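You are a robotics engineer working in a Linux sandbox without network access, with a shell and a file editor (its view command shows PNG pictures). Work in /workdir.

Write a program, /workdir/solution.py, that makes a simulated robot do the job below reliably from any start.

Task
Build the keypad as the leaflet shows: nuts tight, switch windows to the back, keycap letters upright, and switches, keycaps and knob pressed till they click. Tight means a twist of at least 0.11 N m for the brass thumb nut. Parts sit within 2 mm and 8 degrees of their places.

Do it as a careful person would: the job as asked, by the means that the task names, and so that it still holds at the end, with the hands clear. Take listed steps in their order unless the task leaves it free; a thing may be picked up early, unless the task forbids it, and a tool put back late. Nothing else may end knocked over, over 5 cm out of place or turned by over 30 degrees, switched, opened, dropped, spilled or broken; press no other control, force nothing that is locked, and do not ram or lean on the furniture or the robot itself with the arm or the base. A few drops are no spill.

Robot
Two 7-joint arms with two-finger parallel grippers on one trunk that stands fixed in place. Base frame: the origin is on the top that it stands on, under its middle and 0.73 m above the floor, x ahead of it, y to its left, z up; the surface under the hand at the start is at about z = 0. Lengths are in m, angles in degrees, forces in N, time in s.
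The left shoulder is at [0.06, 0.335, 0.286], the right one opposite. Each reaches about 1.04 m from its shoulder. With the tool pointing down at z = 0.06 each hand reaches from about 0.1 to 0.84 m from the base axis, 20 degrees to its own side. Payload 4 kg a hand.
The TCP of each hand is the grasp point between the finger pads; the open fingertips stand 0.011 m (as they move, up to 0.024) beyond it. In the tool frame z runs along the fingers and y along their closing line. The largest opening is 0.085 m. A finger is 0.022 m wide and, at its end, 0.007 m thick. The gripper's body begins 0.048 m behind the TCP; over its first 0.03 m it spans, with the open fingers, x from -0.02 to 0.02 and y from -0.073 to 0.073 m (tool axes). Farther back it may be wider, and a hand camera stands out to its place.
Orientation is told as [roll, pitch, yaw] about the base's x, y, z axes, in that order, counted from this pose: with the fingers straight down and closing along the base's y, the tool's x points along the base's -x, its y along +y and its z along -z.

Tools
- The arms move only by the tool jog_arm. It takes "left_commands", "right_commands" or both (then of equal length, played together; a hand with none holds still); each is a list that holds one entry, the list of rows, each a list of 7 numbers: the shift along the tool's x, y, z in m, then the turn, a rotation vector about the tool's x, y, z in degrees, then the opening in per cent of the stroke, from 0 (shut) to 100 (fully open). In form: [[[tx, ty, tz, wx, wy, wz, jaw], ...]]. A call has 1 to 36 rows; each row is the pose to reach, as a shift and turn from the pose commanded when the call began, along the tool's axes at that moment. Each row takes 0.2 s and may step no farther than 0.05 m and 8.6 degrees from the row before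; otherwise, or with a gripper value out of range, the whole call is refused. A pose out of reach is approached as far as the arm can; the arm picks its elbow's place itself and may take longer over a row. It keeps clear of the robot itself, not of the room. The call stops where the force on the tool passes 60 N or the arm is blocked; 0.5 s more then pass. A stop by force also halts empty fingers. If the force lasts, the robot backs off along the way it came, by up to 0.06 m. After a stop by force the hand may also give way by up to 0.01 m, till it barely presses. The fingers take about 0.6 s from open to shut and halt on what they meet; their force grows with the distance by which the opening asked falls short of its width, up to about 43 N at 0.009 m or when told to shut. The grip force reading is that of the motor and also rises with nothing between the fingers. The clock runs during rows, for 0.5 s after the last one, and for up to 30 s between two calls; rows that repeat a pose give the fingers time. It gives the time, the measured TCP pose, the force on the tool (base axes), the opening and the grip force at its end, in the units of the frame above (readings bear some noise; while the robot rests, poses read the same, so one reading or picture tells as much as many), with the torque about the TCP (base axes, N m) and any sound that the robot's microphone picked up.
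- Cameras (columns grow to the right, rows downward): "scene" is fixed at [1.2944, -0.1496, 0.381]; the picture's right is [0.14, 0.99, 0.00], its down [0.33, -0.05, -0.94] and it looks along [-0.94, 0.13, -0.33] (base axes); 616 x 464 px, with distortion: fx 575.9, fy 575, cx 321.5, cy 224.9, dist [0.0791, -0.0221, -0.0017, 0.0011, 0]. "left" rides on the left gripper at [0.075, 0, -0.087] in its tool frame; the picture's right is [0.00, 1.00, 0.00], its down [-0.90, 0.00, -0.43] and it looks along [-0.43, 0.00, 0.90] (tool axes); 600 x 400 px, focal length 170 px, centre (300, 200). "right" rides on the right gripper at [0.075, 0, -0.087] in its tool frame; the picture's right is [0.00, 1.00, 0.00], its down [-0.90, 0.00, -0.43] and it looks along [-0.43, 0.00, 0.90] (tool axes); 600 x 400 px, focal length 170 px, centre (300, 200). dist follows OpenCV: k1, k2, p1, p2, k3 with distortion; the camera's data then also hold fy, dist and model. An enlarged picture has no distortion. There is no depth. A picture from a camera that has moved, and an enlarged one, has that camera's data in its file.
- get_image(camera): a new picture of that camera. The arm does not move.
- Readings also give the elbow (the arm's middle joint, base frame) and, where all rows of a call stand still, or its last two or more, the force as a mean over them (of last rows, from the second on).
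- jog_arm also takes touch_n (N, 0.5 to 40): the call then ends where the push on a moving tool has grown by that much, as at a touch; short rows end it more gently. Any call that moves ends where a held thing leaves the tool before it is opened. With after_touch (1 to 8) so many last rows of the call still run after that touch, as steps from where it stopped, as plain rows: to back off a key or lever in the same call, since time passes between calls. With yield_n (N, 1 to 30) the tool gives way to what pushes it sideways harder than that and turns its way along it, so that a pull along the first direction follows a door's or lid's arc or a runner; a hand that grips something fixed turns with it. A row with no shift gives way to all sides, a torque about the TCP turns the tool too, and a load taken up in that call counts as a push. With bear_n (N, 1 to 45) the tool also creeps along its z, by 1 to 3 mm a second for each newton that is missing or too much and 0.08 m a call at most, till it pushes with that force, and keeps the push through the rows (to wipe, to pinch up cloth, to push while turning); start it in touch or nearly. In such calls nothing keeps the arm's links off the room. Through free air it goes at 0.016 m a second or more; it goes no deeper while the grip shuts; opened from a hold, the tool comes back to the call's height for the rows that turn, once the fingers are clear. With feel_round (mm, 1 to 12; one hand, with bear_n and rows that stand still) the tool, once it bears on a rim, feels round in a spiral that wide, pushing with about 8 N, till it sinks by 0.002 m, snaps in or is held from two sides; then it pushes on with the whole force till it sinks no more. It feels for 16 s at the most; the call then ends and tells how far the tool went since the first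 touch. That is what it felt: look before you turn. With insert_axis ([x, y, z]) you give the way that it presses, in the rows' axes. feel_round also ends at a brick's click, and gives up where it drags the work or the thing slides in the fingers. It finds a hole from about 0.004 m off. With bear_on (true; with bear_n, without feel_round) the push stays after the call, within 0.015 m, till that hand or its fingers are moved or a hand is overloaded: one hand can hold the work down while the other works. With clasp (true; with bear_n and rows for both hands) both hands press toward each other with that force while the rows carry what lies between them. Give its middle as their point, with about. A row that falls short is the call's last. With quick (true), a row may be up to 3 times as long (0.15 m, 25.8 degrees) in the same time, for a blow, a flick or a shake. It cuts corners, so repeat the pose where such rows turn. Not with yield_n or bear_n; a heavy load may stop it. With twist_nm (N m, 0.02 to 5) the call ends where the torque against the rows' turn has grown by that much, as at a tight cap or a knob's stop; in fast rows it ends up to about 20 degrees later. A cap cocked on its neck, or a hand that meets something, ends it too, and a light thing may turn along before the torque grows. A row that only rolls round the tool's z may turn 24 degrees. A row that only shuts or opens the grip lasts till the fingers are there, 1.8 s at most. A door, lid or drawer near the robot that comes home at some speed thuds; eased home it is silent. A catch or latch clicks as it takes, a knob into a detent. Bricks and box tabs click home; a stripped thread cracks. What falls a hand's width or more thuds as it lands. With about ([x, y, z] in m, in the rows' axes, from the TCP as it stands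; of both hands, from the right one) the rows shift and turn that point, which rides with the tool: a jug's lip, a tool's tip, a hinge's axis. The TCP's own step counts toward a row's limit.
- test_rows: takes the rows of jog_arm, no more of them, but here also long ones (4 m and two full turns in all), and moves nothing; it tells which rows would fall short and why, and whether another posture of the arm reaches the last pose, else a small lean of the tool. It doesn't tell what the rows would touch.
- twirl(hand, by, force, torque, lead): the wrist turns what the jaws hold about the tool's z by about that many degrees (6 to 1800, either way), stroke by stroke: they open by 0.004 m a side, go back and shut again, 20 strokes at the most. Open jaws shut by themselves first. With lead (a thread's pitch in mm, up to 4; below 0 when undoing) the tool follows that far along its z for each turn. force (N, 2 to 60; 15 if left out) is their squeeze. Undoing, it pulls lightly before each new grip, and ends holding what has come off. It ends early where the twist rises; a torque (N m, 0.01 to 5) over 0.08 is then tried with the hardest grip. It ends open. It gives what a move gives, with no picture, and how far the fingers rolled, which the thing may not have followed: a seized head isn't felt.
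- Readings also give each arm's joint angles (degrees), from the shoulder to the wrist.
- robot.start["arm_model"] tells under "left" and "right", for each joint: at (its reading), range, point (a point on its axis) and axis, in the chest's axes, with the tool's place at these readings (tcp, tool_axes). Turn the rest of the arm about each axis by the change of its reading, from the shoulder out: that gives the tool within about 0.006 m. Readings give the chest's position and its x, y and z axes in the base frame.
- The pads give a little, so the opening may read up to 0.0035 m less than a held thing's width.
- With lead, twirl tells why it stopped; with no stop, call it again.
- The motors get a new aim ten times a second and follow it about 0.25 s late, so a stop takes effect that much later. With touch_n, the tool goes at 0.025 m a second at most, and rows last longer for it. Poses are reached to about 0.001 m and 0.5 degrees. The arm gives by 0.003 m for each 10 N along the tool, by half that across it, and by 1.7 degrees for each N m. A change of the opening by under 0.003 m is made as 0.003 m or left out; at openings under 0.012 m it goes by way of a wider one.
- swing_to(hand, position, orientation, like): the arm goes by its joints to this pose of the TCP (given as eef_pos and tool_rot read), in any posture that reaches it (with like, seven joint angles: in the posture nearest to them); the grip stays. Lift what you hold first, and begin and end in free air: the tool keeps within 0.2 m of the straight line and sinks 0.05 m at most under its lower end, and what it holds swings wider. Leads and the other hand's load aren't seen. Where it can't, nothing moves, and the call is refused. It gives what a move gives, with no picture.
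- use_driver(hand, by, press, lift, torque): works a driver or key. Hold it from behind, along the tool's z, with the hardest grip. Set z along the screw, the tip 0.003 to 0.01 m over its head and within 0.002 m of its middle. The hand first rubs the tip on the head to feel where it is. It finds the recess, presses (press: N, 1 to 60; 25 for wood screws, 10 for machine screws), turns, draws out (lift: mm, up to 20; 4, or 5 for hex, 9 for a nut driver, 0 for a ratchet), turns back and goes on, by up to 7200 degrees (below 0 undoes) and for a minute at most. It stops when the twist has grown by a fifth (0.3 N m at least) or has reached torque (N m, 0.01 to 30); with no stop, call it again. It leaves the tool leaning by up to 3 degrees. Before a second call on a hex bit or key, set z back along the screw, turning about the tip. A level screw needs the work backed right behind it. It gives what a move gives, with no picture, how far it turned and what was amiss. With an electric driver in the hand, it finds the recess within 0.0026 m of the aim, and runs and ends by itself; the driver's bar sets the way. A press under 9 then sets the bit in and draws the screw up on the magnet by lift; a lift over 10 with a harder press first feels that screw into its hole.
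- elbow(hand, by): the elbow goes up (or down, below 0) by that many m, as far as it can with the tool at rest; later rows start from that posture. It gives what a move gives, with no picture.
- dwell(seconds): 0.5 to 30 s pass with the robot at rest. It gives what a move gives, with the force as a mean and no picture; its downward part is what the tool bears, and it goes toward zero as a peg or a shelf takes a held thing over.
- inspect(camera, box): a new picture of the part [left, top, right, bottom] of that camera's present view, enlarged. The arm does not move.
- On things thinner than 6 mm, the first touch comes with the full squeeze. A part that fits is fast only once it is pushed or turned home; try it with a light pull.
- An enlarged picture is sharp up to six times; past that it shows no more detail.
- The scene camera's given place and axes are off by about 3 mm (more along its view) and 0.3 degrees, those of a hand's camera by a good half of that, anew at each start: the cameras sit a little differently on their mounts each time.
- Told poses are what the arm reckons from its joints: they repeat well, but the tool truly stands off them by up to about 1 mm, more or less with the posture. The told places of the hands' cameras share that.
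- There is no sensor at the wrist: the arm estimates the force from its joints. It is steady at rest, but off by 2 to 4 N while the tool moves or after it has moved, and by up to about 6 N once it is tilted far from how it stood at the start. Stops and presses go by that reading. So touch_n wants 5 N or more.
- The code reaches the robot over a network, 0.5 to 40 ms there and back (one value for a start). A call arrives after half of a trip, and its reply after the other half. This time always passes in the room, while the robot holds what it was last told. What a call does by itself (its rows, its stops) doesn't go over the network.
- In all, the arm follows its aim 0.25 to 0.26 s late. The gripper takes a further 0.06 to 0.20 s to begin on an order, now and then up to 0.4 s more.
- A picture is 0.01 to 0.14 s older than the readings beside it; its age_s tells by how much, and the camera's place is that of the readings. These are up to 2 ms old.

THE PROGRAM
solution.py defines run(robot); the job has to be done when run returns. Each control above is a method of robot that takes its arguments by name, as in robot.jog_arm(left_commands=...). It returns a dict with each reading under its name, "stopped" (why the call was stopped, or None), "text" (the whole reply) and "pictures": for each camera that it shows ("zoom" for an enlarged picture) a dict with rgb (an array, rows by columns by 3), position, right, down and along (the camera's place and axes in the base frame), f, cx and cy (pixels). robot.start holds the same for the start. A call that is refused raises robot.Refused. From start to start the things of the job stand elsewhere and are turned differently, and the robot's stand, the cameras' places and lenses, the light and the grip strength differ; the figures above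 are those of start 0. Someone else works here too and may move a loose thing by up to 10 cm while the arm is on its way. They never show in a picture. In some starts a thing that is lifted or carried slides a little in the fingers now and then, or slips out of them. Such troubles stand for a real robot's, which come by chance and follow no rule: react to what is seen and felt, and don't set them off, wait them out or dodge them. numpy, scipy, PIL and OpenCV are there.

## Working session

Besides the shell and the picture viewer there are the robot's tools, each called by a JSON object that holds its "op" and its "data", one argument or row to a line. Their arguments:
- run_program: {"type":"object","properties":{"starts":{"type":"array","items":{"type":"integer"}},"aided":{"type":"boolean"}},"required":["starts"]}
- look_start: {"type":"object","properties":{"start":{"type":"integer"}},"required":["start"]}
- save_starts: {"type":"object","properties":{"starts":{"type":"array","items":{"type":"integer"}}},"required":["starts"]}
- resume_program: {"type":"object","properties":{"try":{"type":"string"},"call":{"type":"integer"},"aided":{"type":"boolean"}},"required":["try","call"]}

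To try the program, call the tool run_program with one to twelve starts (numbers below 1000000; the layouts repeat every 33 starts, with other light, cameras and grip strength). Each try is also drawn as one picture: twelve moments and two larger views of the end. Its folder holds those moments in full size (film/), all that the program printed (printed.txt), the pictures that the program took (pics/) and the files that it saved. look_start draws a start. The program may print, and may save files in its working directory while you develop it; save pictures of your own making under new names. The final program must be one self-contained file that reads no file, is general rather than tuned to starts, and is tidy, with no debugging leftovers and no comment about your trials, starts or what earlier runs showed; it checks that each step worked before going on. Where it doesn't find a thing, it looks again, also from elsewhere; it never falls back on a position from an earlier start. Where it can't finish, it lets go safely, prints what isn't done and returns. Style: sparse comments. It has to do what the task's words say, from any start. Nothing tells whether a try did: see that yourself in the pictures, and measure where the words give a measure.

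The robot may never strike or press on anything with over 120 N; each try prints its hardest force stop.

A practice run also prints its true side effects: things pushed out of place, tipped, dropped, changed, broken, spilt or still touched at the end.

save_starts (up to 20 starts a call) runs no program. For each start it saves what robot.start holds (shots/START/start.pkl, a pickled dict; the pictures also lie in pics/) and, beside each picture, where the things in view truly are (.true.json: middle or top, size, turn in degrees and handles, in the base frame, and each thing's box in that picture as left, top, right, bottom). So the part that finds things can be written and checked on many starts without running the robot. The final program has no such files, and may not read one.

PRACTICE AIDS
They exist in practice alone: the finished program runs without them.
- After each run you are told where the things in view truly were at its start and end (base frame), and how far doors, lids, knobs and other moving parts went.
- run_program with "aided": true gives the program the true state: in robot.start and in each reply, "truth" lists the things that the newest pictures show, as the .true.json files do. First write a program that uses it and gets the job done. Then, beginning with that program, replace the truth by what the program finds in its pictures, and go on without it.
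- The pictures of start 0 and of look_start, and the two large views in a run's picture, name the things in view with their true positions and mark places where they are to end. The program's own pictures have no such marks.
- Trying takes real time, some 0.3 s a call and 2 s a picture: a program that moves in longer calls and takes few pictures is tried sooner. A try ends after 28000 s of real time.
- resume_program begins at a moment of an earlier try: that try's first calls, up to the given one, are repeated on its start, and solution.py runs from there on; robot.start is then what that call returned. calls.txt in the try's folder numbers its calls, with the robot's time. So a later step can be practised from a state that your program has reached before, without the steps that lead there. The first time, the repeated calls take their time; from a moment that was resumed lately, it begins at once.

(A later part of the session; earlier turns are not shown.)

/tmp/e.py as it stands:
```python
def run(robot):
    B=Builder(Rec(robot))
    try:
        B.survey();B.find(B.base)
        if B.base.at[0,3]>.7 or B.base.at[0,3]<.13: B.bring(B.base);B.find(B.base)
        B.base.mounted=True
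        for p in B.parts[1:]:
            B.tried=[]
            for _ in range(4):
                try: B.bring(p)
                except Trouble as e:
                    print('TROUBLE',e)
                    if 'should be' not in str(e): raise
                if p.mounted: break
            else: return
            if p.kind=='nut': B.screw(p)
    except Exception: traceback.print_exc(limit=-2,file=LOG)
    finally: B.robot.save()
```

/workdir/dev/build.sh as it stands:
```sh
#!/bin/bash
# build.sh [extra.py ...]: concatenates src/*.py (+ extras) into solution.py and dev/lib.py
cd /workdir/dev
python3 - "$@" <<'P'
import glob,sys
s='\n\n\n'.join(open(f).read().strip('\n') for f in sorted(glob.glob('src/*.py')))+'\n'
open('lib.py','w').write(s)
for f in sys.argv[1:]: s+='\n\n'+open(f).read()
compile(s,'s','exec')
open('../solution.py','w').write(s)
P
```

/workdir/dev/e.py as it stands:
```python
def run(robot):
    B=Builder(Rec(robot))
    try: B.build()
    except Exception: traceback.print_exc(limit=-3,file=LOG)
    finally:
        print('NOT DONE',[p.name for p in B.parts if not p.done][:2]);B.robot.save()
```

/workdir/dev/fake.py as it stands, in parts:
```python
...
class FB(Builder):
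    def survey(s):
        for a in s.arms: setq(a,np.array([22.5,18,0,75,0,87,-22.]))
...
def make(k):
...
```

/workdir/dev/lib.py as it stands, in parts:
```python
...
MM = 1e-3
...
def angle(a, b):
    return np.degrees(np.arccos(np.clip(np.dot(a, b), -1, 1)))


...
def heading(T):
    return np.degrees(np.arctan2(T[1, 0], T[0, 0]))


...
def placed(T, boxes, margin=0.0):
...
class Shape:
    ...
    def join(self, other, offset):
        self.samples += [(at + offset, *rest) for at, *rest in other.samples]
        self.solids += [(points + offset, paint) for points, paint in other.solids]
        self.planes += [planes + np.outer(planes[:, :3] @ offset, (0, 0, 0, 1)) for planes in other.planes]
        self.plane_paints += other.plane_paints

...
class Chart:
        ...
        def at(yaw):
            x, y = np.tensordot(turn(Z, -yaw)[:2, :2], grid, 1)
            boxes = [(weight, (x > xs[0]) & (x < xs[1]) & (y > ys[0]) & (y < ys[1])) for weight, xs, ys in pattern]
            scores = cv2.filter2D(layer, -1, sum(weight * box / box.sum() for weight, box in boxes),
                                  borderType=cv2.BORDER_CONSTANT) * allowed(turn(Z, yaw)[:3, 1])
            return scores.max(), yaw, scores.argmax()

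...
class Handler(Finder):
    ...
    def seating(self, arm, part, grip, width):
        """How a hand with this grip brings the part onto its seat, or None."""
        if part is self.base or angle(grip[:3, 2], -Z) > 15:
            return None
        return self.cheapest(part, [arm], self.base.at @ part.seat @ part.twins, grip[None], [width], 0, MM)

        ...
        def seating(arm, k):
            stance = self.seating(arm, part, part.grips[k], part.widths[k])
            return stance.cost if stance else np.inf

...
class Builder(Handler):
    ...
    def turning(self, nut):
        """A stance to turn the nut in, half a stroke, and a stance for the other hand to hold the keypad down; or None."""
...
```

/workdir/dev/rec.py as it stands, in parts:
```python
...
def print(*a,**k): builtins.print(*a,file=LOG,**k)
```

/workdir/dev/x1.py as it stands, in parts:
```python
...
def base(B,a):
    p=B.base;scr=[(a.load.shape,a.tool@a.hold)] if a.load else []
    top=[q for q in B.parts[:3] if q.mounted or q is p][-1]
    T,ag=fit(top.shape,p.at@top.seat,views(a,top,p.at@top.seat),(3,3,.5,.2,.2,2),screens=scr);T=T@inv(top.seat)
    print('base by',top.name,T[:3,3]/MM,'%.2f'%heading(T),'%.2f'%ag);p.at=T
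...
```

```bash
cd /workdir/dev && cat src/20_fit.py src/25_chart.py
```

```text
# ---------------------------------------------------------------- pictures

HUES = {"red": (-32, 12), "yellow": (30, 68), "brass": (22, 62), "wood": (12, 38),
        "green": (105, 172), "blue": (195, 236), "purple": (248, 300)}


class View:
    """A picture with the camera's pose (x right, y down, z along)."""

    def __init__(self, picture, mount, white, tool=None, opening=None):
        axes = np.stack([picture[k] for k in ("right", "down", "along")], 1)
        self.told = pose(picture["position"], Rotation.from_matrix(axes).as_matrix())
        self.place = self.told @ mount
        self.f = picture["f"]
        self.centre = np.array([picture["cx"], picture["cy"]]) - 0.5
        self.rgb = cv2.GaussianBlur(np.float32(picture["rgb"]), (0, 0), 0.7) / np.float32(white)
        self.size = np.array(self.rgb.shape[1::-1])
        self.grey = self.rgb.mean(2)
        self.hue, saturation, value = cv2.split(cv2.cvtColor(self.rgb, cv2.COLOR_RGB2HSV))
        self.saturation = saturation * value / (value + 8)
        self.glare = ramp(np.float32(picture["rgb"][..., :2].min(2)), 235, 250)
        self.maps = {}
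        self.free = np.ones(self.grey.shape, np.uint8)
        self.tool = tool
        if tool is not None:
            for corners in hand_outline(opening):
                self.cover(apply(tool, corners))

    def project(self, points):
        q = (np.asarray(points) - self.place[:3, 3]) @ self.place[:3, :3]
        return self.centre + self.f * q[..., :2] / np.maximum(q[..., 2:], 1e-3)

    def ray(self, pixels):
        q = (np.asarray(pixels, float) - self.centre) / self.f
        return unit(np.concatenate([q, np.ones_like(q[..., :1])], -1) @ self.place[:3, :3].T)

    def on_level(self, pixels, z):
        ray = self.ray(pixels)
        return self.place[:3, 3] + ray * (z - self.place[2, 3]) / np.minimum(ray[..., 2:], -1e-3)

    def fill(self, image, points, value):
        hull = cv2.convexHull(np.int32(np.clip(self.project(points), -4000, 4000) * 16))
        cv2.fillConvexPoly(image, hull, value, shift=4)

    def cover(self, points):
        self.fill(self.free, points, 0)

    def sample(self, image, pixels):
        pixels = np.float32(pixels)
        grid = pixels.reshape(-1, pixels.shape[-2], 2)
        return cv2.remap(image, grid, None, cv2.INTER_LINEAR).reshape(pixels.shape[:-1] + image.shape[2:])

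    def shows(self, pixels):
        return self.sample(self.free, pixels) > 0

    def paper(self):
        warmth = cv2.GaussianBlur(np.log((self.rgb[..., 0] + 1) / (self.rgb[..., 2] + 1)), (0, 0), 1)
        return ramp(warmth, 0.02, 0.07) * ramp(warmth, 0.2, 0.15) * ramp(self.grey, 100, 140)

    def likeness(self, paint):
        """Per pixel, a measure that is higher on that paint than beside it."""
        if paint not in self.maps:
            if paint in HUES:
                low, high = HUES[paint]
                inside = (high - low) / 2 - np.abs(wrap(self.hue - (low + high) / 2))
                self.maps[paint] = np.maximum(ramp(inside, -4, 4) * ramp(self.saturation, 0.1, 0.4),
                                              self.glare * (paint == "brass"))
            else:
                self.maps[paint] = np.log(self.grey + 8) * (2.5 if paint == "light" else -1.5)
        return self.maps[paint]


# ---------------------------------------------------------------- fitting shapes to pictures

def outline(shape, T, view, screens=()):
    """Samples of the shape's edges at which the picture should change its paint."""
    eye = apply(inv(T), view.place[:3, 3])
    sight = unit(eye - shape.at)
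    hidden_seam = shape.seam & (np.sum(shape.beyond * sight, 1) > 0)
    index = np.flatnonzero((np.sum(shape.facing * sight, 1) > 0) & ~hidden_seam)
    if len(index):
        index = index[view.shows(view.project(apply(T, shape.at[index])))]
    if not len(index):
        return index, np.zeros((0, 2)), np.zeros(0, int)
    at, sight = shape.at[index], sight[index]
    across = unit(np.cross(shape.along[index], sight))
    across *= np.sign(np.sum(across * shape.outward[index], 1))[:, None]
    reach = norm(eye - at)
    inner, _ = shape.cast(eye, at - 0.02 * MM * shape.outward[index])
    outer, paint = shape.cast(eye, at + across * (2.5 * reach / view.f)[:, None])
    paint[shape.hole[index]] = -1
    keep = (inner > reach - 0.1 * MM) & (paint != shape.paint[index])
    keep &= shape.hole[index] | (outer > reach - 1.5 * MM)
    for other, S in screens:
        to_other = inv(S) @ T
        for side in (-2, 2):
            aim = at + across * (side * reach / view.f)[:, None]
            keep &= other.cast(apply(to_other, eye), apply(to_other, aim))[0] > reach - 1.5 * MM
    pixels = view.project(apply(T, at))
    tangent = unit(view.project(apply(T, at + 0.1 * MM * shape.along[index])) - pixels)
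    normal = tangent[:, ::-1] * [1, -1]
    normal *= np.sign(np.sum(normal * (view.project(apply(T, at + 0.1 * MM * across)) - pixels), 1))[:, None]
    return index[keep], normal[keep], paint[keep]


def match_edges(shape, T, view, span, screens=()):
    """For each visible edge sample: its index, image normal, the edge found and its strength."""
    index, normal, beside = outline(shape, T, view, screens)
    if not len(index):
        return index, normal, normal, np.zeros(0)
    pixels = view.project(apply(T, shape.at[index]))
    steps = np.arange(-span - 2, span + 3)
    line = pixels[:, None] + steps[None, :, None] * normal[:, None]
    lines = [line + k * (normal[:, ::-1] * [1, -1])[:, None] for k in (-1.2, 0, 1.2)]

    def profile(image, rows=slice(None)):
        return sum(view.sample(image, each[rows]) for each in lines) / 3

    rgb = profile(view.rgb)
    slope = norm(rgb[:, 2:] - rgb[:, :-2])
    level = rgb[:, 2:-2].mean(2) + 15
    score = np.minimum(slope[:, 1:-1] / level / 0.08, 1)
    own = shape.paint[index]
    cue = np.where((beside >= 0) & (beside < own), beside, own)
    for paint in np.unique(cue):
        rows = cue == paint
        if PAINTS[paint] == "metal":
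            score[rows] = np.tanh(slope[rows, 1:-1] / level[rows] / 0.15)
        elif PAINTS[paint] == "shade":
            score[rows] = 0
        else:
            like = profile(view.likeness(PAINTS[paint]), rows)
            drop = (like[:, :-4] - like[:, 4:]) * np.where(own[rows] == paint, 1, -1)[:, None]
            score[rows] *= np.tanh(np.maximum(drop, 0) / 0.5)
    free = view.shows(line)
    score *= (slope[:, 1:-1] >= slope[:, :-2]) & (slope[:, 1:-1] > slope[:, 2:]) & free[:, :-4] & free[:, 4:]
    best = np.argmax(score * np.exp(-0.7 * (steps[2:-2] / span) ** 2), 1)
    rows = np.arange(len(index))
    a, b, c = (slope[rows, best + k] for k in range(3))
    offset = best - span + np.clip(0.5 * (c - a) / np.maximum(2 * b - a - c, 1e-6), -0.5, 0.5)
    keep = (cue != PAINTS.index("shade")) & free[:, span] & free[:, span + 4]
    return index[keep], normal[keep], (pixels + offset[:, None] * normal)[keep], score[rows, best][keep]


def edge_terms(shape, T, view, match):
    """Residuals in pixels, their gradients by each point's position, and the points."""
    index, normal, found, _ = match
    points = apply(T, shape.at[index])
    pixels = view.project(points)
    depth = (points - view.place[:3, 3]) @ view.place[:3, 2]
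    gradient = np.column_stack([normal * view.f, -np.sum(normal * (pixels - view.centre), 1)]) / depth[:, None]
    return np.sum((pixels - found) * normal, 1), gradient @ view.place[:3, :3].T, points


def fit(shape, guess, views, spread, reach=3 * MM, axes=np.eye(3), screens=(), start=None):
    """Refines a pose on the pictures' edges; gives it with the share of edges that agree.

    spread is how far the guess may be off along and about the given axes (mm, degrees).
    """
    frame = np.kron(np.eye(2), axes.T) / np.r_[np.array(spread[:3]) * MM, np.radians(spread[3:])][:, None]
    T = guess if start is None else start
    scales = [view.f / norm(view.place[:3, 3] - apply(T, shape.middle)) for view in views]
    for share in (1, 0.7, 0.4, 0.2, 0, 0):
        spans = [int(np.clip(reach * share * scale, 3, 40)) for scale in scales]
        matches = [match_edges(shape, T, view, span, screens) for view, span in zip(views, spans)]
        for sharp in (0.5, 0.25, 0.15):
            middle = apply(T, shape.middle)
            H = frame.T @ frame
            g = H @ np.r_[middle - apply(guess, shape.middle), rotvec(T @ inv(guess))]
            for view, match, span in zip(views, matches, spans):
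                residual, gradient, points = edge_terms(shape, T, view, match)
                J = np.hstack([gradient, np.cross(points - middle, gradient)])
                weight = match[3] / (1 + (residual / (span * sharp)) ** 2) ** 2 / span
                H = H + J.T @ (J * weight[:, None])
                g = g + J.T @ (weight * residual)
            T = nudged(T, -np.linalg.solve(H, g), shape.middle)
    agree = [(np.abs(edge_terms(shape, T, view, match)[0]) < 1.5) & (match[3] > 0.2)
             for view, match in zip(views, matches)]
    agree = np.concatenate(agree)
    return T, agree.sum() / max(len(agree), 25)


class Patch:
    """The paints in a picture around a point, to be compared with those of a shape."""

    def __init__(self, view, point, paint):
        self.view, self.eye, self.paint = view, view.place[:3, 3], paint
        self.grid = np.dstack(np.mgrid[-33:34, -33:34] * 0.8 * MM) @ rot(swing(Z, unit(point - self.eye)))[:, :2].T
        value, coloured = view.rgb.max(2), view.likeness(paint if paint in HUES else "red")
        near = view.project(point + self.grid)
        value = value / np.average(view.sample(value, near) + 1, weights=view.sample(coloured, near) ** 4 + 1e-9)
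        dark = ramp(value, 0.65, 0.4)
        self.evidence = (2 * np.dstack([coloured, dark, (1 - coloured) * (1 - dark)]) - 1) * view.free[..., None]
        self.evidence = np.float32(self.evidence)

    def compare(self, shape, T):
        """What is seen around the shape's middle, and what should be seen there."""
        grid = apply(T, shape.middle) + self.grid
        inner = grid[14:-14, 14:-14]
        paints = shape.cast(apply(inv(T), self.eye), apply(inv(T), inner.reshape(-1, 3)))[1].reshape(inner.shape[:2])
        dark, light = paints == PAINTS.index("dark"), paints == PAINTS.index("light")
        wanted = np.dstack([(paints >= 0) & ~dark & ~light, 2 * dark, 2 * light])
        return self.view.sample(self.evidence, self.view.project(grid)), np.float32(wanted)

    def likeliest(self, shape, guesses, count):
        if self.paint not in HUES:
            return guesses[::2] + guesses[-1:]
        scored = []
        for T in guesses:
            _, score, _, (u, v) = cv2.minMaxLoc(cv2.matchTemplate(*self.compare(shape, T), cv2.TM_CCORR))
            scored.append((score, pose(self.grid[v + 19, u + 19]) @ T))
        return [T for _, T in sorted(scored, key=first)[-count:]]

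    def rate(self, shape, T):
        """How much paint the shape accounts for, and what share of the shape is borne out."""
        if self.paint not in HUES:
            return 1, 1
        seen, wanted = self.compare(shape, T)
        votes = seen[14:-14, 14:-14] * wanted
        return votes.sum(), votes.sum() / max(np.abs(votes).sum(), 100)


def read_letter(part, T, view):
    """A keycap's pose, turned so that its letter is the way up that the picture shows."""
    if part.kind != "keycap" or angle(T[:3, 2], unit((view.place - T)[:3, 3])) > 65:
        return T
    z, ink, paint = part.shape.marks[0]
    image = view.rgb.min(2) if PAINTS[paint] == "light" else -view.rgb.max(2)

    def likeness(S):
        face = view.sample(image, view.project(apply(S, FACE + z * Z)))
        wide = 30 if part.paint == "purple" else 60
        return cv2.matchTemplate(face[67:-67, wide - 8:8 - wide], ink[75:-75, wide:-wide], cv2.TM_CCOEFF_NORMED).max()

    return max((T @ turn(Z, side) for side in part.sides[::1 + (part.paint == "purple")]), key=likeness)
# ---------------------------------------------------------------- the table from above

LEAFLET = placed(shift(y=-0.0965) @ turn(X, 62), bulk(210, (0, 300), (-170, 0)))
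WALL = 0.12
BLOCK = bulk(118, 47.5, (0, 14))
REST = joined([bulk((-54, -44), 72, (0, 16)), bulk((44, 54), 72, (0, 16)), bulk(44, 5, (0, 16))])


def framed(x, y):
    """Pattern for an oblong of these half sizes (mm) that stands out along all its sides."""
    pattern = [(0.4, (-x, x), (-y, y))]
    for side, (weight, near, far) in itertools.product((1, -1), ((0.15, -8, -1), (-0.25, 2, 9))):
        pattern += [(weight, sorted((side * (x + near), side * (x + far))), (-y, y)),
                    (weight, (-x, x), sorted((side * (y + near), side * (y + far))))]
    return pattern


class Spot:
    """Something small that has been seen but not yet told apart."""

    def __init__(self, point, paint, strength):
        self.point, self.paint, self.strength = point, paint, strength


class Chart:
    """Pictures laid onto the table, so that only what lies low agrees between them."""

    CELL = 2.5 * MM

    def __init__(self, views, level, area):
        xs, ys = (np.arange(low, high, self.CELL) for low, high in zip(*area))
        self.points = np.stack(np.broadcast_arrays(xs[:, None], ys, level), -1)
        self.views = [(view, np.float32(view.project(self.points))) for view in views]

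    def stack(self, measure, hidden=()):
        """A measure in each picture, sorted; nan where a picture doesn't show the cell."""
        stack = []
        for view, pixels in self.views:
            free = view.free.copy()
            for box in hidden:
                view.fill(free, np.clip(hull(box), (-9, -9, 0), (9, 9, view.place[2, 3] - 0.05)), 0)
            stack.append(np.where(view.sample(free, pixels), view.sample(np.float32(measure(view)), pixels), np.nan))
        return np.sort(np.stack(stack, -1))

    def layer(self, measure, hidden=()):
        stack = self.stack(measure, hidden)
        count = np.isfinite(stack).sum(-1)
        return np.take_along_axis(stack, np.stack([(count - 1) // 2, count // 2], -1), -1).mean(-1)

    def leaflet(self, hidden):
        """Its foot is a straight edge of paper, behind which the pictures disagree."""
        paper, grey = self.stack(View.paper, hidden), self.stack(lambda view: view.grey + 8, hidden)
        layer = (paper[..., 0] + np.fmax.reduce(paper, -1) + ramp(np.fmax.reduce(grey, -1) / grey[..., 0], 1.25, 1.6)) / 2
        pattern = [(1, (-205, 205), (-91, -82)), (-1, (-205, 205), (-112, -97)),
                   (1, (-190, 190), (-80, 60)), (-1, (-205, 205), (-200, -112))]
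        for side in (1, -1):
            pattern += [(0.3, sorted((side * 170, side * 205)), (-91, -78)), (-0.3, sorted((side * 220, side * 260)), (-95, -78))]
        eyes = np.array([view.place[:3, 3] for view, _ in self.views])
        return self.match(layer, pattern, range(-210, 31, 5), lambda back: self.points @ back + WALL > max(eyes @ back))

    def table(self, hidden):
        """The area, cut back to the grey top."""
        saturation = self.layer(lambda view: view.saturation, hidden)
        area = []
        for axis, (line, inside) in enumerate(((self.points[:, 0, 0], 0.25), (self.points[0, :, 1], 0))):
            beyond = np.sum(saturation > 0.15, 1 - axis) > np.maximum(0.75 * np.isfinite(saturation).sum(1 - axis), 100)
            beyond[[0, -1]] = True
            area.append((line[beyond & (line < inside)].max() + 0.01, line[beyond & (line > inside)].min() - 0.01))
        return np.transpose(area)

    def match(self, layer, pattern, yaws=range(0, 180, 5), allowed=lambda back: True):
        """The best place for a pattern of weighted oblongs, with its score."""
        reach = np.ceil(max(np.hypot(np.abs(x).max(), np.abs(y).max()) for _, x, y in pattern) * MM / self.CELL)
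        grid = np.mgrid[-reach:reach + 1, -reach:reach + 1] * self.CELL / MM
        layer = np.float32(np.nan_to_num(layer))

        def at(yaw):
            x, y = np.tensordot(turn(Z, -yaw)[:2, :2], grid, 1)
            boxes = [(weight, (x > xs[0]) & (x < xs[1]) & (y > ys[0]) & (y < ys[1])) for weight, xs, ys in pattern]
            scores = cv2.filter2D(layer, -1, sum(weight * box / box.sum() for weight, box in boxes),
                                  borderType=cv2.BORDER_CONSTANT) * allowed(turn(Z, yaw)[:3, 1])
            return scores.max(), yaw, scores.argmax()

        rough = max(map(at, yaws))[1]
        score, yaw, cell = max(map(at, rough + np.arange(-3, 4)))
        return flat(*self.points.reshape(-1, 3)[cell, :2], 0, yaw), score

    def spots(self, paint, hidden):
        def blur(layer, size):
            return cv2.GaussianBlur(np.float32(np.nan_to_num(layer)), (0, 0), size * MM / self.CELL)

        if paint == "metal":
            grey = np.log(self.layer(lambda view: view.grey, hidden) + 8)
            cells = np.indices(grey.shape)[::-1].transpose(1, 2, 0)
            inner, outer, far = (np.array([cv2.remap(grey, np.float32(cells + way[:2] / self.CELL), None, cv2.INTER_LINEAR)
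                                           for way in circle(size, 0, sides=12)]) for size in (16, 26, 36))
            steps = np.sort(ramp(np.nan_to_num(inner - outer - np.fmax(outer - far, 0)), 0, 0.15), 0)
            plain = blur(self.layer(lambda view: view.saturation), 6) < 0.15
            score = np.pad((blur(steps[2:8].mean(0), 1) * plain)[8:-8, 8:-8], 8)
        else:
            layer = self.layer(lambda view: view.likeness(paint), hidden)
            score = blur(layer, 4) - 1.5 * blur(layer, 25) / np.maximum(blur(np.isfinite(layer), 25), 0.1)
        peaks = (score > 0.3) & (score == cv2.dilate(score, np.ones((9, 9))))
        spots = [Spot(point, paint, strength) for point, strength in zip(self.points[peaks], score[peaks])]
        return sorted(spots, key=lambda spot: -spot.strength)[:6]
```

```bash
cd /workdir/dev && bash build.sh rec.py dbg.py e.py && cat > wk.py <<'E'
from fake import *
def why(k):
    B=make(k);B.survey();t0=time.time();T=B.base.at;out=[]
    fx=B.fixtures
    B.fixtures={n:placed(np.eye(4),b,5*MM*(n not in('block','rest'))) for n,b in fx.items()}
    for part in B.parts[1:]:
        ok=[a.name[0] for a in B.arms if any(B.seating(a,part,part.grips[k],part.widths[k]) for k in np.flatnonzero(part.straight&(part.costs<2.5)))]
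        part.at=T@part.seat
        s=''.join(ok) or '--'
        if part.kind=='nut':
            r=B.turning(part);s+='(%s)'%('%s%.0f l%.0f'%(r[0].arm.name[0],r[1],angle((r[2].at@r[2].grip)[:3,2],-Z)) if r else 'NONE')
        out.append(s)
    return '%d base %s y%.0f %s cpu%.0f'%(k,np.round(T[:2,3],2),heading(T),' '.join(out),time.time()-t0)
if __name__=='__main__':
    from multiprocessing import Pool
    for r in Pool(2).imap(why,[int(a) for a in sys.argv[1:]] or range(33)): print(r,flush=True)
E
OMP_NUM_THREADS=1 timeout 550 python3 - < wk.py
```

```text
0 base [ 0.44 -0.01] y-15 lr lr lr(l90 l30) lr(l90 l30) lr lr lr lr lr lr lr lr lr lr lr cpu1
1 base [0.56 0.11] y-167 lr lr l(l90 l30) lr(r90 l30) lr lr lr lr lr lr lr lr lr lr lr cpu1
2 base [ 0.62 -0.12] y164 r lr r(r90 l15) lr(NONE) lr lr lr lr lr r lr lr lr lr r cpu3
3 base [0.1  0.13] y-105 r r r(NONE) --(NONE) r r r -- -- r r r -- -- r cpu4
4 base [ 0.21 -0.01] y-115 lr lr lr(NONE) lr(r47 l30) lr lr lr lr lr lr lr lr lr lr lr cpu6
5 base [ 0.21 -0.16] y16 l lr l(l90 l30) lr(NONE) l l l l lr l l l l lr l cpu5
6 base [0.24 0.15] y165 lr lr lr(NONE) r(r90 l30) lr lr r lr r lr lr r lr r lr cpu5
7 base [ 0.49 -0.06] y4 lr lr lr(l90 l30) lr(r90 l30) lr lr lr lr lr lr lr lr lr lr lr cpu1
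8 base [0.68 0.18] y-36 l l l(l56 l30) l(NONE) l l l l l l l l l l l cpu3
9 base [0.17 0.14] y92 lr lr lr(NONE) r(NONE) r r r r r r r r r r lr cpu5
10 base [0.14 0.15] y26 -- r r(r90 l30) r(NONE) r r r r r r r r r r r cpu4
11 base [ 0.48 -0.1 ] y-82 lr lr lr(l90 l30) lr(r90 l30) lr lr lr lr lr lr lr lr lr lr lr cpu2
12 base [0.34 0.08] y9 lr lr lr(r90 l30) lr(l90 l30) lr lr lr lr lr lr lr lr lr lr lr cpu2
13 base [0.26 0.08] y-125 lr lr lr(l90 l15) lr(r55 l30) lr lr lr lr lr lr lr lr lr lr lr cpu5
14 base [0.46 0.02] y-176 lr lr lr(r90 l15) lr(r90 l30) lr lr lr lr lr lr lr lr lr lr lr cpu1
15 base [ 0.29 -0.11] y0 lr lr lr(l86 l30) lr(r90 l30) lr lr lr lr lr lr lr lr lr lr lr cpu2
16 base [ 0.6  -0.02] y-120 lr lr lr(l90 l30) lr(r90 l30) lr lr lr lr lr lr lr lr lr lr lr cpu0
17 base [0.32 0.11] y-25 lr lr lr(r90 l30) lr(r90 l30) lr lr lr lr lr lr lr lr lr lr lr cpu1
18 base [0.43 0.08] y-102 lr lr lr(l90 l30) lr(r90 l30) lr lr lr lr lr lr lr lr lr lr lr cpu2
19 base [0.51 0.01] y-179 lr lr lr(l90 l30) lr(r90 l30) lr lr lr lr lr lr lr lr lr lr lr cpu0
20 base [0.3  0.24] y-44 r lr r(NONE) lr(NONE) r lr lr lr lr r lr lr lr lr r cpu5
21 base [ 0.26 -0.14] y-9 lr lr l(l90 l30) lr(NONE) lr lr lr lr lr lr lr lr lr lr lr cpu3
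22 base [0.61 0.01] y-179 lr lr lr(l90 l30) lr(r49 l30) lr lr lr lr lr lr lr lr lr lr lr cpu2
23 base [ 0.78 -0.2 ] y158 -- r --(NONE) r(NONE) -- r r r r -- -- r r r -- cpu3
24 base [ 0.1  -0.04] y-91 -- -- --(NONE) l(NONE) -- -- -- -- -- -- -- -- -- -- -- cpu8
25 base [0.23 0.27] y-151 r r r(NONE) r(NONE) r r r r r r r r r r r cpu5
26 base [ 0.23 -0.01] y-34 lr lr lr(r90 l30) lr(NONE) lr lr lr lr lr lr lr lr lr lr lr cpu4
27 base [ 0.36 -0.24] y-146 lr lr lr(r90 l30) l(NONE) lr lr lr lr lr lr lr lr lr lr lr cpu6
28 base [0.38 0.14] y-108 lr lr lr(l90 l30) lr(r50 l30) lr lr lr lr lr lr lr lr lr lr lr cpu5
29 base [0.6  0.01] y-97 lr lr lr(l90 l30) lr(r90 l30) lr lr lr lr lr lr lr lr lr lr lr cpu1
30 base [0.43 0.15] y-8 lr lr lr(l90 l30) lr(r90 l30) lr lr lr lr lr lr lr lr lr lr lr cpu1
31 base [ 0.36 -0.04] y-170 lr lr lr(l90 l15) lr(r90 l30) lr lr lr lr lr lr lr lr lr lr lr cpu1
32 base [0.21 0.09] y120 lr lr lr(r58 l30) r(NONE) lr lr lr lr r lr lr lr lr r lr cpu4
```

{"op": "run_program", "data": {
  "starts": [31,30,2]
}}

```text
start 31: the program ran to its end; ended at 870 s after 543 calls; force stops 0; side effects: none; picture: runs/027_start31/film.png
truly, at the start (base frame, m): keypad base middle [0.357, -0.041, 0.016], turned -170.0 degrees; keypad circuit board middle [0.172, 0.272, 0.01], turned 72.0 degrees; switch plate middle [0.392, 0.159, 0.019], turned -94.0 degrees; brass thumb nut middle [0.487, 0.298, 0.006], turned -175.0 degrees; brass thumb nut middle [0.214, -0.048, 0.006], turned -96.0 degrees; yellow key switch middle [0.163, -0.217, 0.009], turned 161.0 degrees; red key switch middle [0.414, -0.422, 0.009], turned -49.0 degrees; green key switch middle [0.287, -0.477, 0.009], turned -108.0 degrees; blue key switch middle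 [0.145, -0.03, 0.009], turned 50.0 degrees; purple key switch middle [0.375, 0.029, 0.009], turned -77.0 degrees; yellow keycap middle [0.435, -0.178, 0.005], turned 103.0 degrees; red keycap middle [0.413, -0.302, 0.005], turned -47.0 degrees; green keycap middle [0.395, -0.121, 0.005], turned -89.0 degrees; blue keycap middle [0.215, -0.267, 0.005], turned -97.0 degrees; purple keycap middle [0.447, -0.113, 0.005], turned 168.0 degrees; volume knob middle [0.293, 0.315, 0.008], turned -105.0 degrees
truly, at the end (base frame, m): keypad base middle [0.356, -0.04, 0.016], turned -175.0 degrees; keypad circuit board middle [0.356, -0.04, 0.024], turned -175.0 degrees; switch plate middle [0.356, -0.04, 0.018], turned -175.0 degrees; brass thumb nut middle [0.434, -0.042, 0.027], turned 107.0 degrees; brass thumb nut middle [0.279, -0.055, 0.027], turned -95.0 degrees; yellow key switch middle [0.163, -0.217, 0.009], turned 161.0 degrees; red key switch middle [0.414, -0.422, 0.009], turned -49.0 degrees; green key switch middle [0.287, -0.477, 0.009], turned -108.0 degrees; blue key switch middle [0.145, -0.03, 0.009], turned 50.0 degrees; purple key switch middle [0.375, 0.029, 0.009], turned -77.0 degrees; yellow keycap middle [0.435, -0.178, 0.005], turned 103.0 degrees; red keycap middle [0.413, -0.302, 0.005], turned -47.0 degrees; green keycap middle [0.395, -0.121, 0.005], turned -89.0 degrees; blue keycap middle [0.215, -0.267, 0.005], turned -97.0 degrees; purple keycap middle [0.447, -0.113, 0.005], turned 168.0 degrees; volume knob middle [0.293, 0.315, 0.008], turned -105.0 degrees

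start 30: the program ran to its end; ended at 1094 s after 667 calls; force stops 0; side effects: none; picture: runs/027_start30/film.png
truly, at the start (base frame, m): keypad base middle [0.428, 0.152, 0.016], turned -8.0 degrees; keypad circuit board middle [0.714, 0.15, 0.01], turned 96.0 degrees; switch plate middle [0.788, -0.099, 0.019], turned -179.0 degrees; brass thumb nut middle [0.618, 0.148, 0.006], turned -142.0 degrees; brass thumb nut middle [0.544, -0.008, 0.006], turned -99.0 degrees; yellow key switch middle [0.571, -0.119, 0.009], turned -166.0 degrees; green key switch middle [0.363, -0.128, 0.009], turned 36.0 degrees; blue key switch middle [0.159, 0.112, 0.009], turned -25.0 degrees; purple key switch middle [0.604, 0.029, 0.009], turned 68.0 degrees; yellow keycap middle [0.218, -0.019, 0.019], turned -44.0 degrees; red keycap middle [0.239, -0.116, 0.005], turned -172.0 degrees; green keycap middle [0.196, 0.013, 0.019], turned -168.0 degrees; blue keycap middle [0.1, 0.067, 0.005], turned 44.0 degrees; purple keycap middle [0.416, -0.105, 0.005], turned 22.0 degrees; volume knob middle [0.621, -0.116, 0.008], turned -167.0 degrees; keypad leaflet middle [0.477, -0.299, 0.133], turned 180.0 degrees
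truly, at the end (base frame, m): keypad base middle [0.434, 0.155, 0.016], turned -12.0 degrees; keypad circuit board middle [0.435, 0.155, 0.024], turned -12.0 degrees; switch plate middle [0.434, 0.155, 0.018], turned -12.0 degrees; brass thumb nut middle [0.512, 0.146, 0.027], turned -169.0 degrees; brass thumb nut middle [0.36, 0.18, 0.027], turned -97.0 degrees; yellow key switch middle [0.571, -0.119, 0.009], turned -166.0 degrees; green key switch middle [0.363, -0.128, 0.009], turned 36.0 degrees; blue key switch middle [0.159, 0.112, 0.009], turned -25.0 degrees; purple key switch middle [0.604, 0.029, 0.009], turned 68.0 degrees; yellow keycap middle [0.218, -0.019, 0.019], turned -44.0 degrees; red keycap middle [0.239, -0.116, 0.005], turned -172.0 degrees; green keycap middle [0.196, 0.013, 0.019], turned -168.0 degrees; blue keycap middle [0.1, 0.067, 0.005], turned 44.0 degrees; purple keycap middle [0.416, -0.105, 0.005], turned 22.0 degrees; volume knob middle [0.621, -0.116, 0.008], turned -167.0 degrees; black parts block middle [0.255, -0.023, 0.007], turned -173.0 degrees

start 2: the program ran to its end; ended at 350 s after 273 calls; force stops 0; side effects: none; picture: runs/027_start2/film.png
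truly, at the start (base frame, m): keypad base middle [0.617, -0.121, 0.016], turned 164.0 degrees; keypad circuit board middle [0.639, -0.017, 0.01], turned -176.0 degrees; switch plate middle [0.828, -0.14, 0.019], turned 178.0 degrees; brass thumb nut middle [0.841, 0.073, 0.006], turned -5.0 degrees; brass thumb nut middle [0.623, 0.087, 0.006], turned 3.0 degrees; yellow key switch middle [0.376, -0.156, 0.009], turned -8.0 degrees; red key switch middle [0.239, 0.116, 0.009], turned 20.0 degrees; green key switch middle [0.523, 0.126, 0.009], turned -41.0 degrees; blue key switch middle [0.5, 0.013, 0.009], turned 118.0 degrees; purple key switch middle [0.483, -0.111, 0.009], turned 65.0 degrees; yellow keycap middle [0.617, 0.158, 0.005], turned -2.0 degrees; red keycap middle [0.397, -0.114, 0.005], turned 58.0 degrees; green keycap middle [0.465, 0.078, 0.005], turned 141.0 degrees; blue keycap middle [0.281, -0.089, 0.005], turned -118.0 degrees; purple keycap middle [0.295, 0.158, 0.005], turned 91.0 degrees; volume knob middle [0.566, 0.125, 0.008], turned 64.0 degrees
truly, at the end (base frame, m):
```

```bash
cd /workdir/runs && cut -c1-190 027_start31/log.txt | awk '/stroke/{printf "%s ", $4; next} {print}' | head -90
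```

```text
#48 t26 survey 16 spots  cpu8
#50 t36 locate base [356.7 -40.5   0. ] y-170 t0  
#50 t36 workable True [356.7 -40.5   0. ] y-170 t0  
#53 t43 locate board [172.3 272.7   0. ] y73 t0  
#53 t43 plan board r c1.3 lean0 pitch0 tip[-46.    0.    2.6]  
#59 t52 review board [172.3 272.6   0.1] y72 t0 ag0.99  
#65 t58 check_hold w12.1 ag0.89 d[-0.5 -0.  -0.3] r[ 0.  -0.1 -0.1]  
#72 t70 sight_keypad [356.9 -40.8   0.2] y-170 t0 ag0.71 d[ 0.2 -0.3  0.2] r[0.  0.  0.1]  
#76 t71 check_hold w12.1 ag0.98 d[0.8 0.1 0.1] r[-0.1 -0.1  0. ]  
#77   jog err [ 0.2  0.3 -2.5] F [ 0.04  0.41 -4.9 ] None []
#83 t78 sight_keypad [356.8 -40.6   0.4] y-170 t0 ag0.86 d[-0.2  0.2  0.1] r[ 0.   0.  -0.1]  
#83 t78 height board -0.13 ag0.89 d[ 0.2 -0.1 -0.1] r[ 0.4 -0.1 -0. ]  
#85 t80 locate plate [392.  159.8  16. ] y-94 t0  
#85 t80 plan plate r c1.3 lean0 pitch0 tip[0.  0.  2.3]  
#90 t83 review plate [392.  159.5  16.1] y-94 t0 ag1.00  
#96 t89 check_hold w52.0 ag0.82 d[-0.2  0.3 -0.3] r[-0.1  0.   0.1]  
#103 t96 sight_keypad [357.1 -40.6   0.3] y-170 t0 ag0.80 d[ 0.4  0.  -0. ] r[ 0. -0. -0.]  
#107 t97 check_hold w52.0 ag0.98 d[-0.1 -0.7 -0.3] r[ 0.  -0.2 -0.1]  
#108   jog err [ 0.2 -0.2 -2.5] F [-1.45 -0.26 -7.11] None []
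#114 t104 sight_keypad [356.7 -40.5   0.4] y-170 t0 ag0.69 d[-0.5  0.1  0. ] r[ 0. -0. -0.]  
#114 t104 height plate 0.02 ag1.00 d[ 0.5 -0.   0. ] r[-0.1 -0.2 -0.2]  
#117 t111 identify left nut [487.  299.1  -0. ] y8 t0  
#117 t111 plan left nut l c0.7 lean0 pitch0 tip[0.  0.  1.5]  
#120 t114 review left nut [487.  298.7  -0. ] y9 t0 ag0.96  
#124 t119 check_hold w16.0 ag0.88 d[-1.5 -0.3  2.1] r[-0.8 -1.8  0.5]  
#128 t126 sight_keypad [357.  -40.8   0.3] y-170 t0 ag0.85 d[ 0.3 -0.2 -0. ] r[-0.   0.  -0.3]  
#130 t127 check_hold w16.0 ag0.81 d[ 0.   0.3 -0.2] r[ 0.1 -0.3  0. ]  
#131   jog err [-0.4  0.1 -0.6] F [-4.13  0.4  -2.14] None []
#135 t133 sight_keypad [356.4 -41.3   0.1] y-170 t0 ag1.00 d[-0.6 -0.5 -0.2] r[-0.   0.  -0.3]  
#135 t133 height left nut 4.24 ag0.88 d[-0.1  0.3 -0.2] r[-0.2 -0.  -0. ]  
#138   jog err [0.1 0.5 0.4] F [-0.3   0.35 -2.09] None []
#142 t145 sight_keypad [356.9 -40.9   0.3] y-170 t0 ag0.95 d[0.5 0.4 0.2] r[-0.  -0.   0.1]  
#142 t145 height left nut 5.13 ag0.85 d[-0.1  0.2  0.7] r[-0.1 -0.1 -0.1]  
#143   jog err [ 0.1  0.1 -0.1] F [-1.3  -1.33  0.9 ] None []
0.01 -0.03 0.02 0.01 0.02 0.00 -0.02 0.00 0.02 -0.01 -0.01 0.07 0.08 0.08 0.08 0.03 0.17 #214 t287 sight_keypad [357.2 -42.4   0.5] y-170 t0 ag1.00 d[ 0.3 -1.5  0.2] r[ 0.  -0.   0.5]  
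#214 t287 height left nut 0.46 ag0.81 d[-0.3 -0.1 -1.7] r[-0.  -0.2 -0. ]  
#218 t294 identify yellow keycap [ 435.4 -177.3    0. ] y104 t0  
#220 t296 identify right nut [213.7 -48.1  -0. ] y-10 t0  
#220 t296 plan right nut l c0.6 lean0 pitch0 tip[0.  0.  1.5]  
#223 t299 review right nut [213.6 -47.9  -0. ] y-9 t0 ag0.95  
#227 t304 check_hold w16.0 ag0.91 d[-1.1  0.3  1.7] r[-0.3 -1.8  0.3]  
#229 t306 sight_keypad [356.9 -42.9   0.5] y-170 t0 ag0.73 d[-0.3 -0.5  0. ] r[ 0.   0.  -0.1]  
#231 t307 check_hold w16.0 ag0.84 d[-0.2 -0.3  0.1] r[-0.   0.5  0. ]  
#232   jog err [ 0.4 -0.2 -6.2] F [ -0.12   3.51 -13.52] None []
#233   jog err [-0.9  0.3 -5. ] F [ -3.75   2.89 -11.08] None []
#234   jog err [ 0.1 -0.1 -0.4] F [-0.93 -1.06 -0.22] None []
#238 t329 sight_keypad [355.7 -43.5   0.6] y-169 t0 ag0.86 d[-1.2 -0.5  0.1] r[0.  0.  0.5]  
#238 t329 height right nut 4.13 ag0.78 d[-0.1  0.2 -0.1] r[-0.1 -0.1  0.1]  
#242   jog err [0.4 0.4 0.3] F [2.8  1.08 0.23] None []
#246 t349 sight_keypad [356.3 -43.    0.6] y-169 t0 ag1.00 d[0.6 0.5 0. ] r[ 0. -0.  0.]  
#246 t349 height right nut 5.04 ag0.83 d[-0.   0.1  0.6] r[-0.  -0.   0.1]  
#247   jog err [-0.1 -0.1  0.2] F [-1.05 -0.39 -0.  ] None []
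-0.09 0.04 -0.01 0.00 0.11 0.01 #274 t400 sight_keypad [356.5 -43.3   0.6] y-170 t0 ag1.00 d[ 0.2 -0.3 -0. ] r[ 0.   0.  -0.4]  
#274 t400 height right nut 2.54 ag0.94 d[-0.2 -0.  -1.8] r[-0.  -0.1 -0.2]  
#276   jog err [-0.4  0.5  0.2] F [-0.67 -0.83 -0.5 ] None []
0.02 0.06 0.01 0.00 -0.01 -0.01 -0.02 0.02 0.05 0.03 0.10 #323 t495 sight_keypad [356.4 -43.2   0.4] y-170 t0 ag1.00 d[-0.1  0.2 -0.2] r[-0.  -0.  -0.5]  
#323 t495 height right nut -1.00 ag0.85 d[-0.1 -0.  -1. ] r[ 0.  -0.1  0.4]  
#325   jog err [-0.5  0.4  0.2] F [-1.1  -0.69  0.8 ] None []
-0.04 0.02 0.12 #340 t524 sight_keypad [356.5 -42.1   0.7] y-171 t0 ag1.00 d[0.1 1.  0.3] r[ 0.   0.  -0.6]  
#340 t524 height right nut -0.93 ag0.88 d[-0.2 -0.  -0.9] r[ 0.  -0.1  0.4]  
#345   jog err [0.4 0.1 0. ] F [2.64 0.37 1.83] None []
#349 t537 sight_keypad [356.5 -42.2   0.6] y-171 t0 ag1.00 d[-0.  -0.1 -0. ] r[ 0.  -0.   0.1]  
#349 t537 height right nut -0.05 ag0.80 d[ 0.  -0.2 -0.1] r[ 0.1 -0.1 -0. ]  
#350   jog err [-0.5  0.2  0.4] F [ 1.03 -0.75  0.6 ] None []
-0.08 0.02 -0.01 0.06 0.07 #373 t580 sight_keypad [356.4 -42.4   0.6] y-172 t0 ag1.00 d[-0.1 -0.2 -0. ] r[ 0.   0.  -0.6]  
#373 t580 height right nut -0.99 ag0.86 d[-0.2 -0.  -1. ] r[ 0.  -0.1  0.4]  
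#375   jog err [-0.8  0.5 -0. ] F [ 0.07 -0.5   1.  ] None []
0.01 -0.08 0.10 #390 t609 sight_keypad [356.4 -41.8   0.6] y-172 t0 ag1.00 d[ 0.   0.6 -0. ] r[ 0.   0.  -0.5]  
#390 t609 height right nut -0.98 ag0.89 d[-0.2 -0.  -1. ] r[ 0.  -0.1  0.4]  
#392   jog err [-0.7  0.4 -0.1] F [-0.48 -0.17  1.2 ] None []
0.04 0.07 0.09 #407 t638 sight_keypad [356.1 -41.7   0.5] y-173 t0 ag1.00 d[-0.3  0.1 -0.1] r[ 0.   0.  -0.5]  
#407 t638 height right nut -1.04 ag0.85 d[-0.2 -0.  -1. ] r[-0.  -0.1  0.3]  
#412   jog err [0.5 0.6 0.7] F [2.31 1.23 0.63] None []
#416 t651 sight_keypad [356.3 -41.2   0.6] y-172 t0 ag0.98 d[0.2 0.5 0.1] r[0.  0.  0.1]  
#416 t651 height right nut 0.08 ag0.69 d[ 0.  -0.2  0.1] r[ 0.1 -0.   0. ]  
#417   jog err [-0.3  0.4 -0.1] F [ 1.07 -0.47  1.1 ] None []
-0.01 0.06 0.04 0.05 0.09 #440 t694 sight_keypad [356.4 -41.3   0.6] y-173 t0 ag1.00 d[ 0.1 -0.1  0. ] r[ 0.   0.  -0.7]  
#440 t694 height right nut -1.00 ag0.86 d[-0.2 -0.  -1. ] r[-0.  -0.1  0.3]  
#442   jog err [-0.2  0.1  0.2] F [ 0.54 -1.95 -1.3 ] None []
0.03 0.08 0.11 #457 t723 sight_keypad [356.4 -41.2   0.6] y-173 t0 ag1.00 d[-0.   0.2  0. ] r[ 0.   0.  -0.4]  
#457 t723 height right nut -0.99 ag0.91 d[-0.2 -0.  -1. ] r[-0.  -0.1  0.3]  
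#459   jog err [-0.3  1.2  0.1] F [ 0.61 -1.84  0.6 ] None []
0.01 -0.05 0.09 #474 t752 sight_keypad [356.4 -40.9   0.5] y-174 t0 ag1.00 d[ 0.1  0.2 -0.1] r[ 0.   0.  -0.3]  
#474 t752 height right nut -1.03 ag0.85 d[-0.2 -0.  -1. ] r[-0.  -0.1  0.4]  
#479   jog err [ 0.4 -0.4  0. ] F [2.52 0.8  0.27] None []
#483 t764 sight_keypad [356.6 -40.8   0.6] y-174 t0 ag1.00 d[0.2 0.2 0.1] r[0.  0.  0.1]  
#483 t764 height right nut 0.00 ag0.75 d[-0.  -0.1  0. ] r[ 0.1 -0.1 -0. ]  
#484   jog err [-0.1 -0.1  0.4] F [-0.17 -1.23  0.6 ] None []
0.06 -0.01 0.01 0.04 0.10 #507 t806 sight_keypad [356.2 -41.    0.5] y-174 t0 ag1.00 d[-0.4 -0.3 -0. ] r[ 0.   0.  -0.7]  
#507 t806 height right nut -1.00 ag0.88 d[-0.2 -0.  -1. ] r[-0.  -0.1  0.4]  
```

```bash
cd /workdir/runs && cut -c1-170 027_start2/log.txt | awk '/stroke/{printf "%s ", $4; next} {print}' | head -70
```

```text
#48 t26 survey 13 spots  cpu7
#50 t35 locate base [ 617.3 -121.9   -0. ] y164 t0  
#50 t35 workable False [ 617.3 -121.9   -0. ] y164 t0  
#50 t35 plan base r c0.1 lean0 pitch0 tip[0.  0.  2.5]  
#55 t40 review base [ 617.1 -121.4   -0. ] y164 t0 ag0.91  
#61 t46 check_hold w56.1 ag0.97 d[-0.3  0.   0.3] r[-0.1  0.3 -0.1]  
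#61 t46 workable True [425. 255.   0.] y180 t0  
#66 t55 check_hold w56.1 ag0.96 d[0.  0.2 0.2] r[-0.1 -0.   0.1]  
#69 t61 put_aside ?TypeError('<lambda>() takes 3 positional arguments but 4 were given')  
#71 t63 locate base [425.7 255.2   0. ] y180 t0  
#71 t63 workable True [425.7 255.2   0. ] y180 t0  
#73 t67 locate board [638.7 -18.7  -0. ] y-176 t0  
#73 t67 plan board r c0.9 lean0 pitch0 tip[-46.    0.    2.6]  
#78 t72 review board [639.3 -18.   -0. ] y-176 t0 ag0.94  
#84 t78 check_hold w12.1 ag0.89 d[-0.5 -0.   0.1] r[-0.2 -0.1  0.3]  
#91 t84 sight_keypad [425.2 255.5  -0.2] y180 t0 ag0.94 d[-0.5  0.3 -0.3] r[-0.  0.  0.]  
#95 t85 check_hold w12.1 ag0.85 d[ 0.  0. -0.] r[-0.  -0.1 -0. ]  
#96   jog err [  0.6  -1.1 -18.8] F [-0.99 -0.61 -0.4 ] stopped in row 10 (right hand): the forc []
#97   jog err [ 0.5 -0.8 -3.1] F [-0.49  1.07 -5.21] None []
#103 t100 sight_keypad [425.7 255.5  -0.1] y-180 t0 ag0.99 d[ 0.5 -0.1  0.2] r[ 0.  -0.   0.4]  
#103 t100 height board -0.85 ag0.95 d[ 0.   0.2 -0.8] r[ 0.1 -0.2  0.1]  
#105 t103 locate plate [ 826.9 -142.1   16. ] y178 t0  
#105 t103 plan plate r c4.5 lean0 pitch0 tip[75.  0.  1.]  
#110 t108 review plate [ 827.2 -141.1   16. ] y178 t0 ag0.98  
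#116 t114 check_hold w51.9 ag0.91 d[ 0.1 -0.3  0.5] r[ 0.1  0.4 -0.1]  
#123 t120 sight_keypad [425.7 255.6  -0.3] y-180 t0 ag0.85 d[-0.   0.2 -0.3] r[-0.  -0.1  0. ]  
#127 t122 check_hold w51.9 ag0.94 d[-0.2  0.  -0.3] r[-0.1 -0.   0.1]  
#128   jog err [-0.4 -0.5 -2.4] F [ 0.58  1.2  -3.6 ] None []
#134 t128 sight_keypad [425.7 255.5   0.3] y-180 t0 ag0.86 d[ 0.  -0.1  0.6] r[-0.  -0.   0.1]  
#134 t128 height plate -0.03 ag0.99 d[-0.2 -0.  -0. ] r[-0.  -0.2  0.1]  
#137 t134 identify yellow keycap [616.4 157.7   0. ] y-2 t0  
#139 t137 identify left nut [840.9  73.1  -0. ] y-3 t0  
#139 t137 plan left nut l c2.1 lean20 pitch20 tip[-1.   0.   4.2]  
#142 t142 review left nut [840.4  72.7  -0. ] y-1 t0 ag1.00  
#146 t148 check_hold w15.6 ag0.97 d[-0.3  0.1  0.4] r[-0.  -0.8 -0. ]  
#147 t151 put_aside  !! the left nut is not where it should be 
left nut: the left nut is not where it should be
#149 t153 identify left nut [623.   86.7  -0. ] y1 t0  
#149 t153 plan left nut l c0.7 lean0 pitch0 tip[0.  0.  1.5]  
#152 t156 review left nut [622.8  86.9   0. ] y1 t0 ag0.92  
#156 t161 check_hold w15.2 ag0.88 d[-0.4  0.3  0.6] r[ 0.1 -1.5 -0. ]  
#158 t164 sight_keypad [425.  256.4   0.3] y-180 t0 ag0.64 d[-0.7  0.9  0. ] r[-0.  -0.   0.1]  
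#160 t165 check_hold w15.2 ag0.97 d[-0.2 -0.2  0.6] r[-0.  -0.1  0. ]  
#161   jog err [-0.1  0.  -1.3] F [ 0.72 -2.18 -2.59] None []
#165 t171 sight_keypad [425.1 257.2   0.4] y-179 t0 ag0.82 d[0.1 0.8 0.1] r[-0.   0.   0.3]  
#165 t171 height left nut 4.78 ag0.90 d[ 0.2 -0.3  0.4] r[ 0.2  0.1 -0. ]  
#169   jog err [ 0.3 -0.3  0.8] F [-0.85  0.2  -0.2 ] None []
#173 t192 sight_keypad [425.2 257.5   0.4] y-179 t0 ag0.67 d[0.1 0.3 0. ] r[-0.   0.   0.1]  
#173 t192 height left nut 5.63 ag0.78 d[ 0.2 -0.2  1.2] r[ 0.1  0.1 -0.1]  
#174   jog err [-0.1 -0.   0.2] F [-0.62 -1.21  0.29] None []
0.03 -0.02 -0.01 -0.05 0.01 0.01 -0.04 0.00 0.02 -0.06 0.02 -0.05 0.14 0.25 #233 t304 sight_keypad [425.1 258.3   0.3] y-180 t0 ag0.94 d[-0.   0.9 -0.1] r[-0.   0.  -0.6]  
#233 t304 height left nut -1.44 ag0.92 d[-0.1 -0.2 -1.4] r[ 0.1 -0.1  0. ]  
#237 t312 identify yellow switch [ 375.  -156.4   -0. ] y-8 t0  
#271 t345 survey 10 spots  
#273 t350 identify right nut [697.1 -48.6  -9.2] y-8 t4  
#273 t350 plan right nut  !! no hand can take the right nut 
right nut: no hand can take the right nut
#273 t350 plan right nut  !! no hand can take the right nut 
right nut: no hand can take the right nut
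#273 t350 plan right nut  !! no hand can take the right nut 
right nut: no hand can take the right nut
#273 t350 plan right nut  !! no hand can take the right nut 
right nut: no hand can take the right nut
#273 t350 plan right nut  !! no hand can take the right nut 
right nut: no hand can take the right nut
NOT DONE ['right nut', 'green switch']
```

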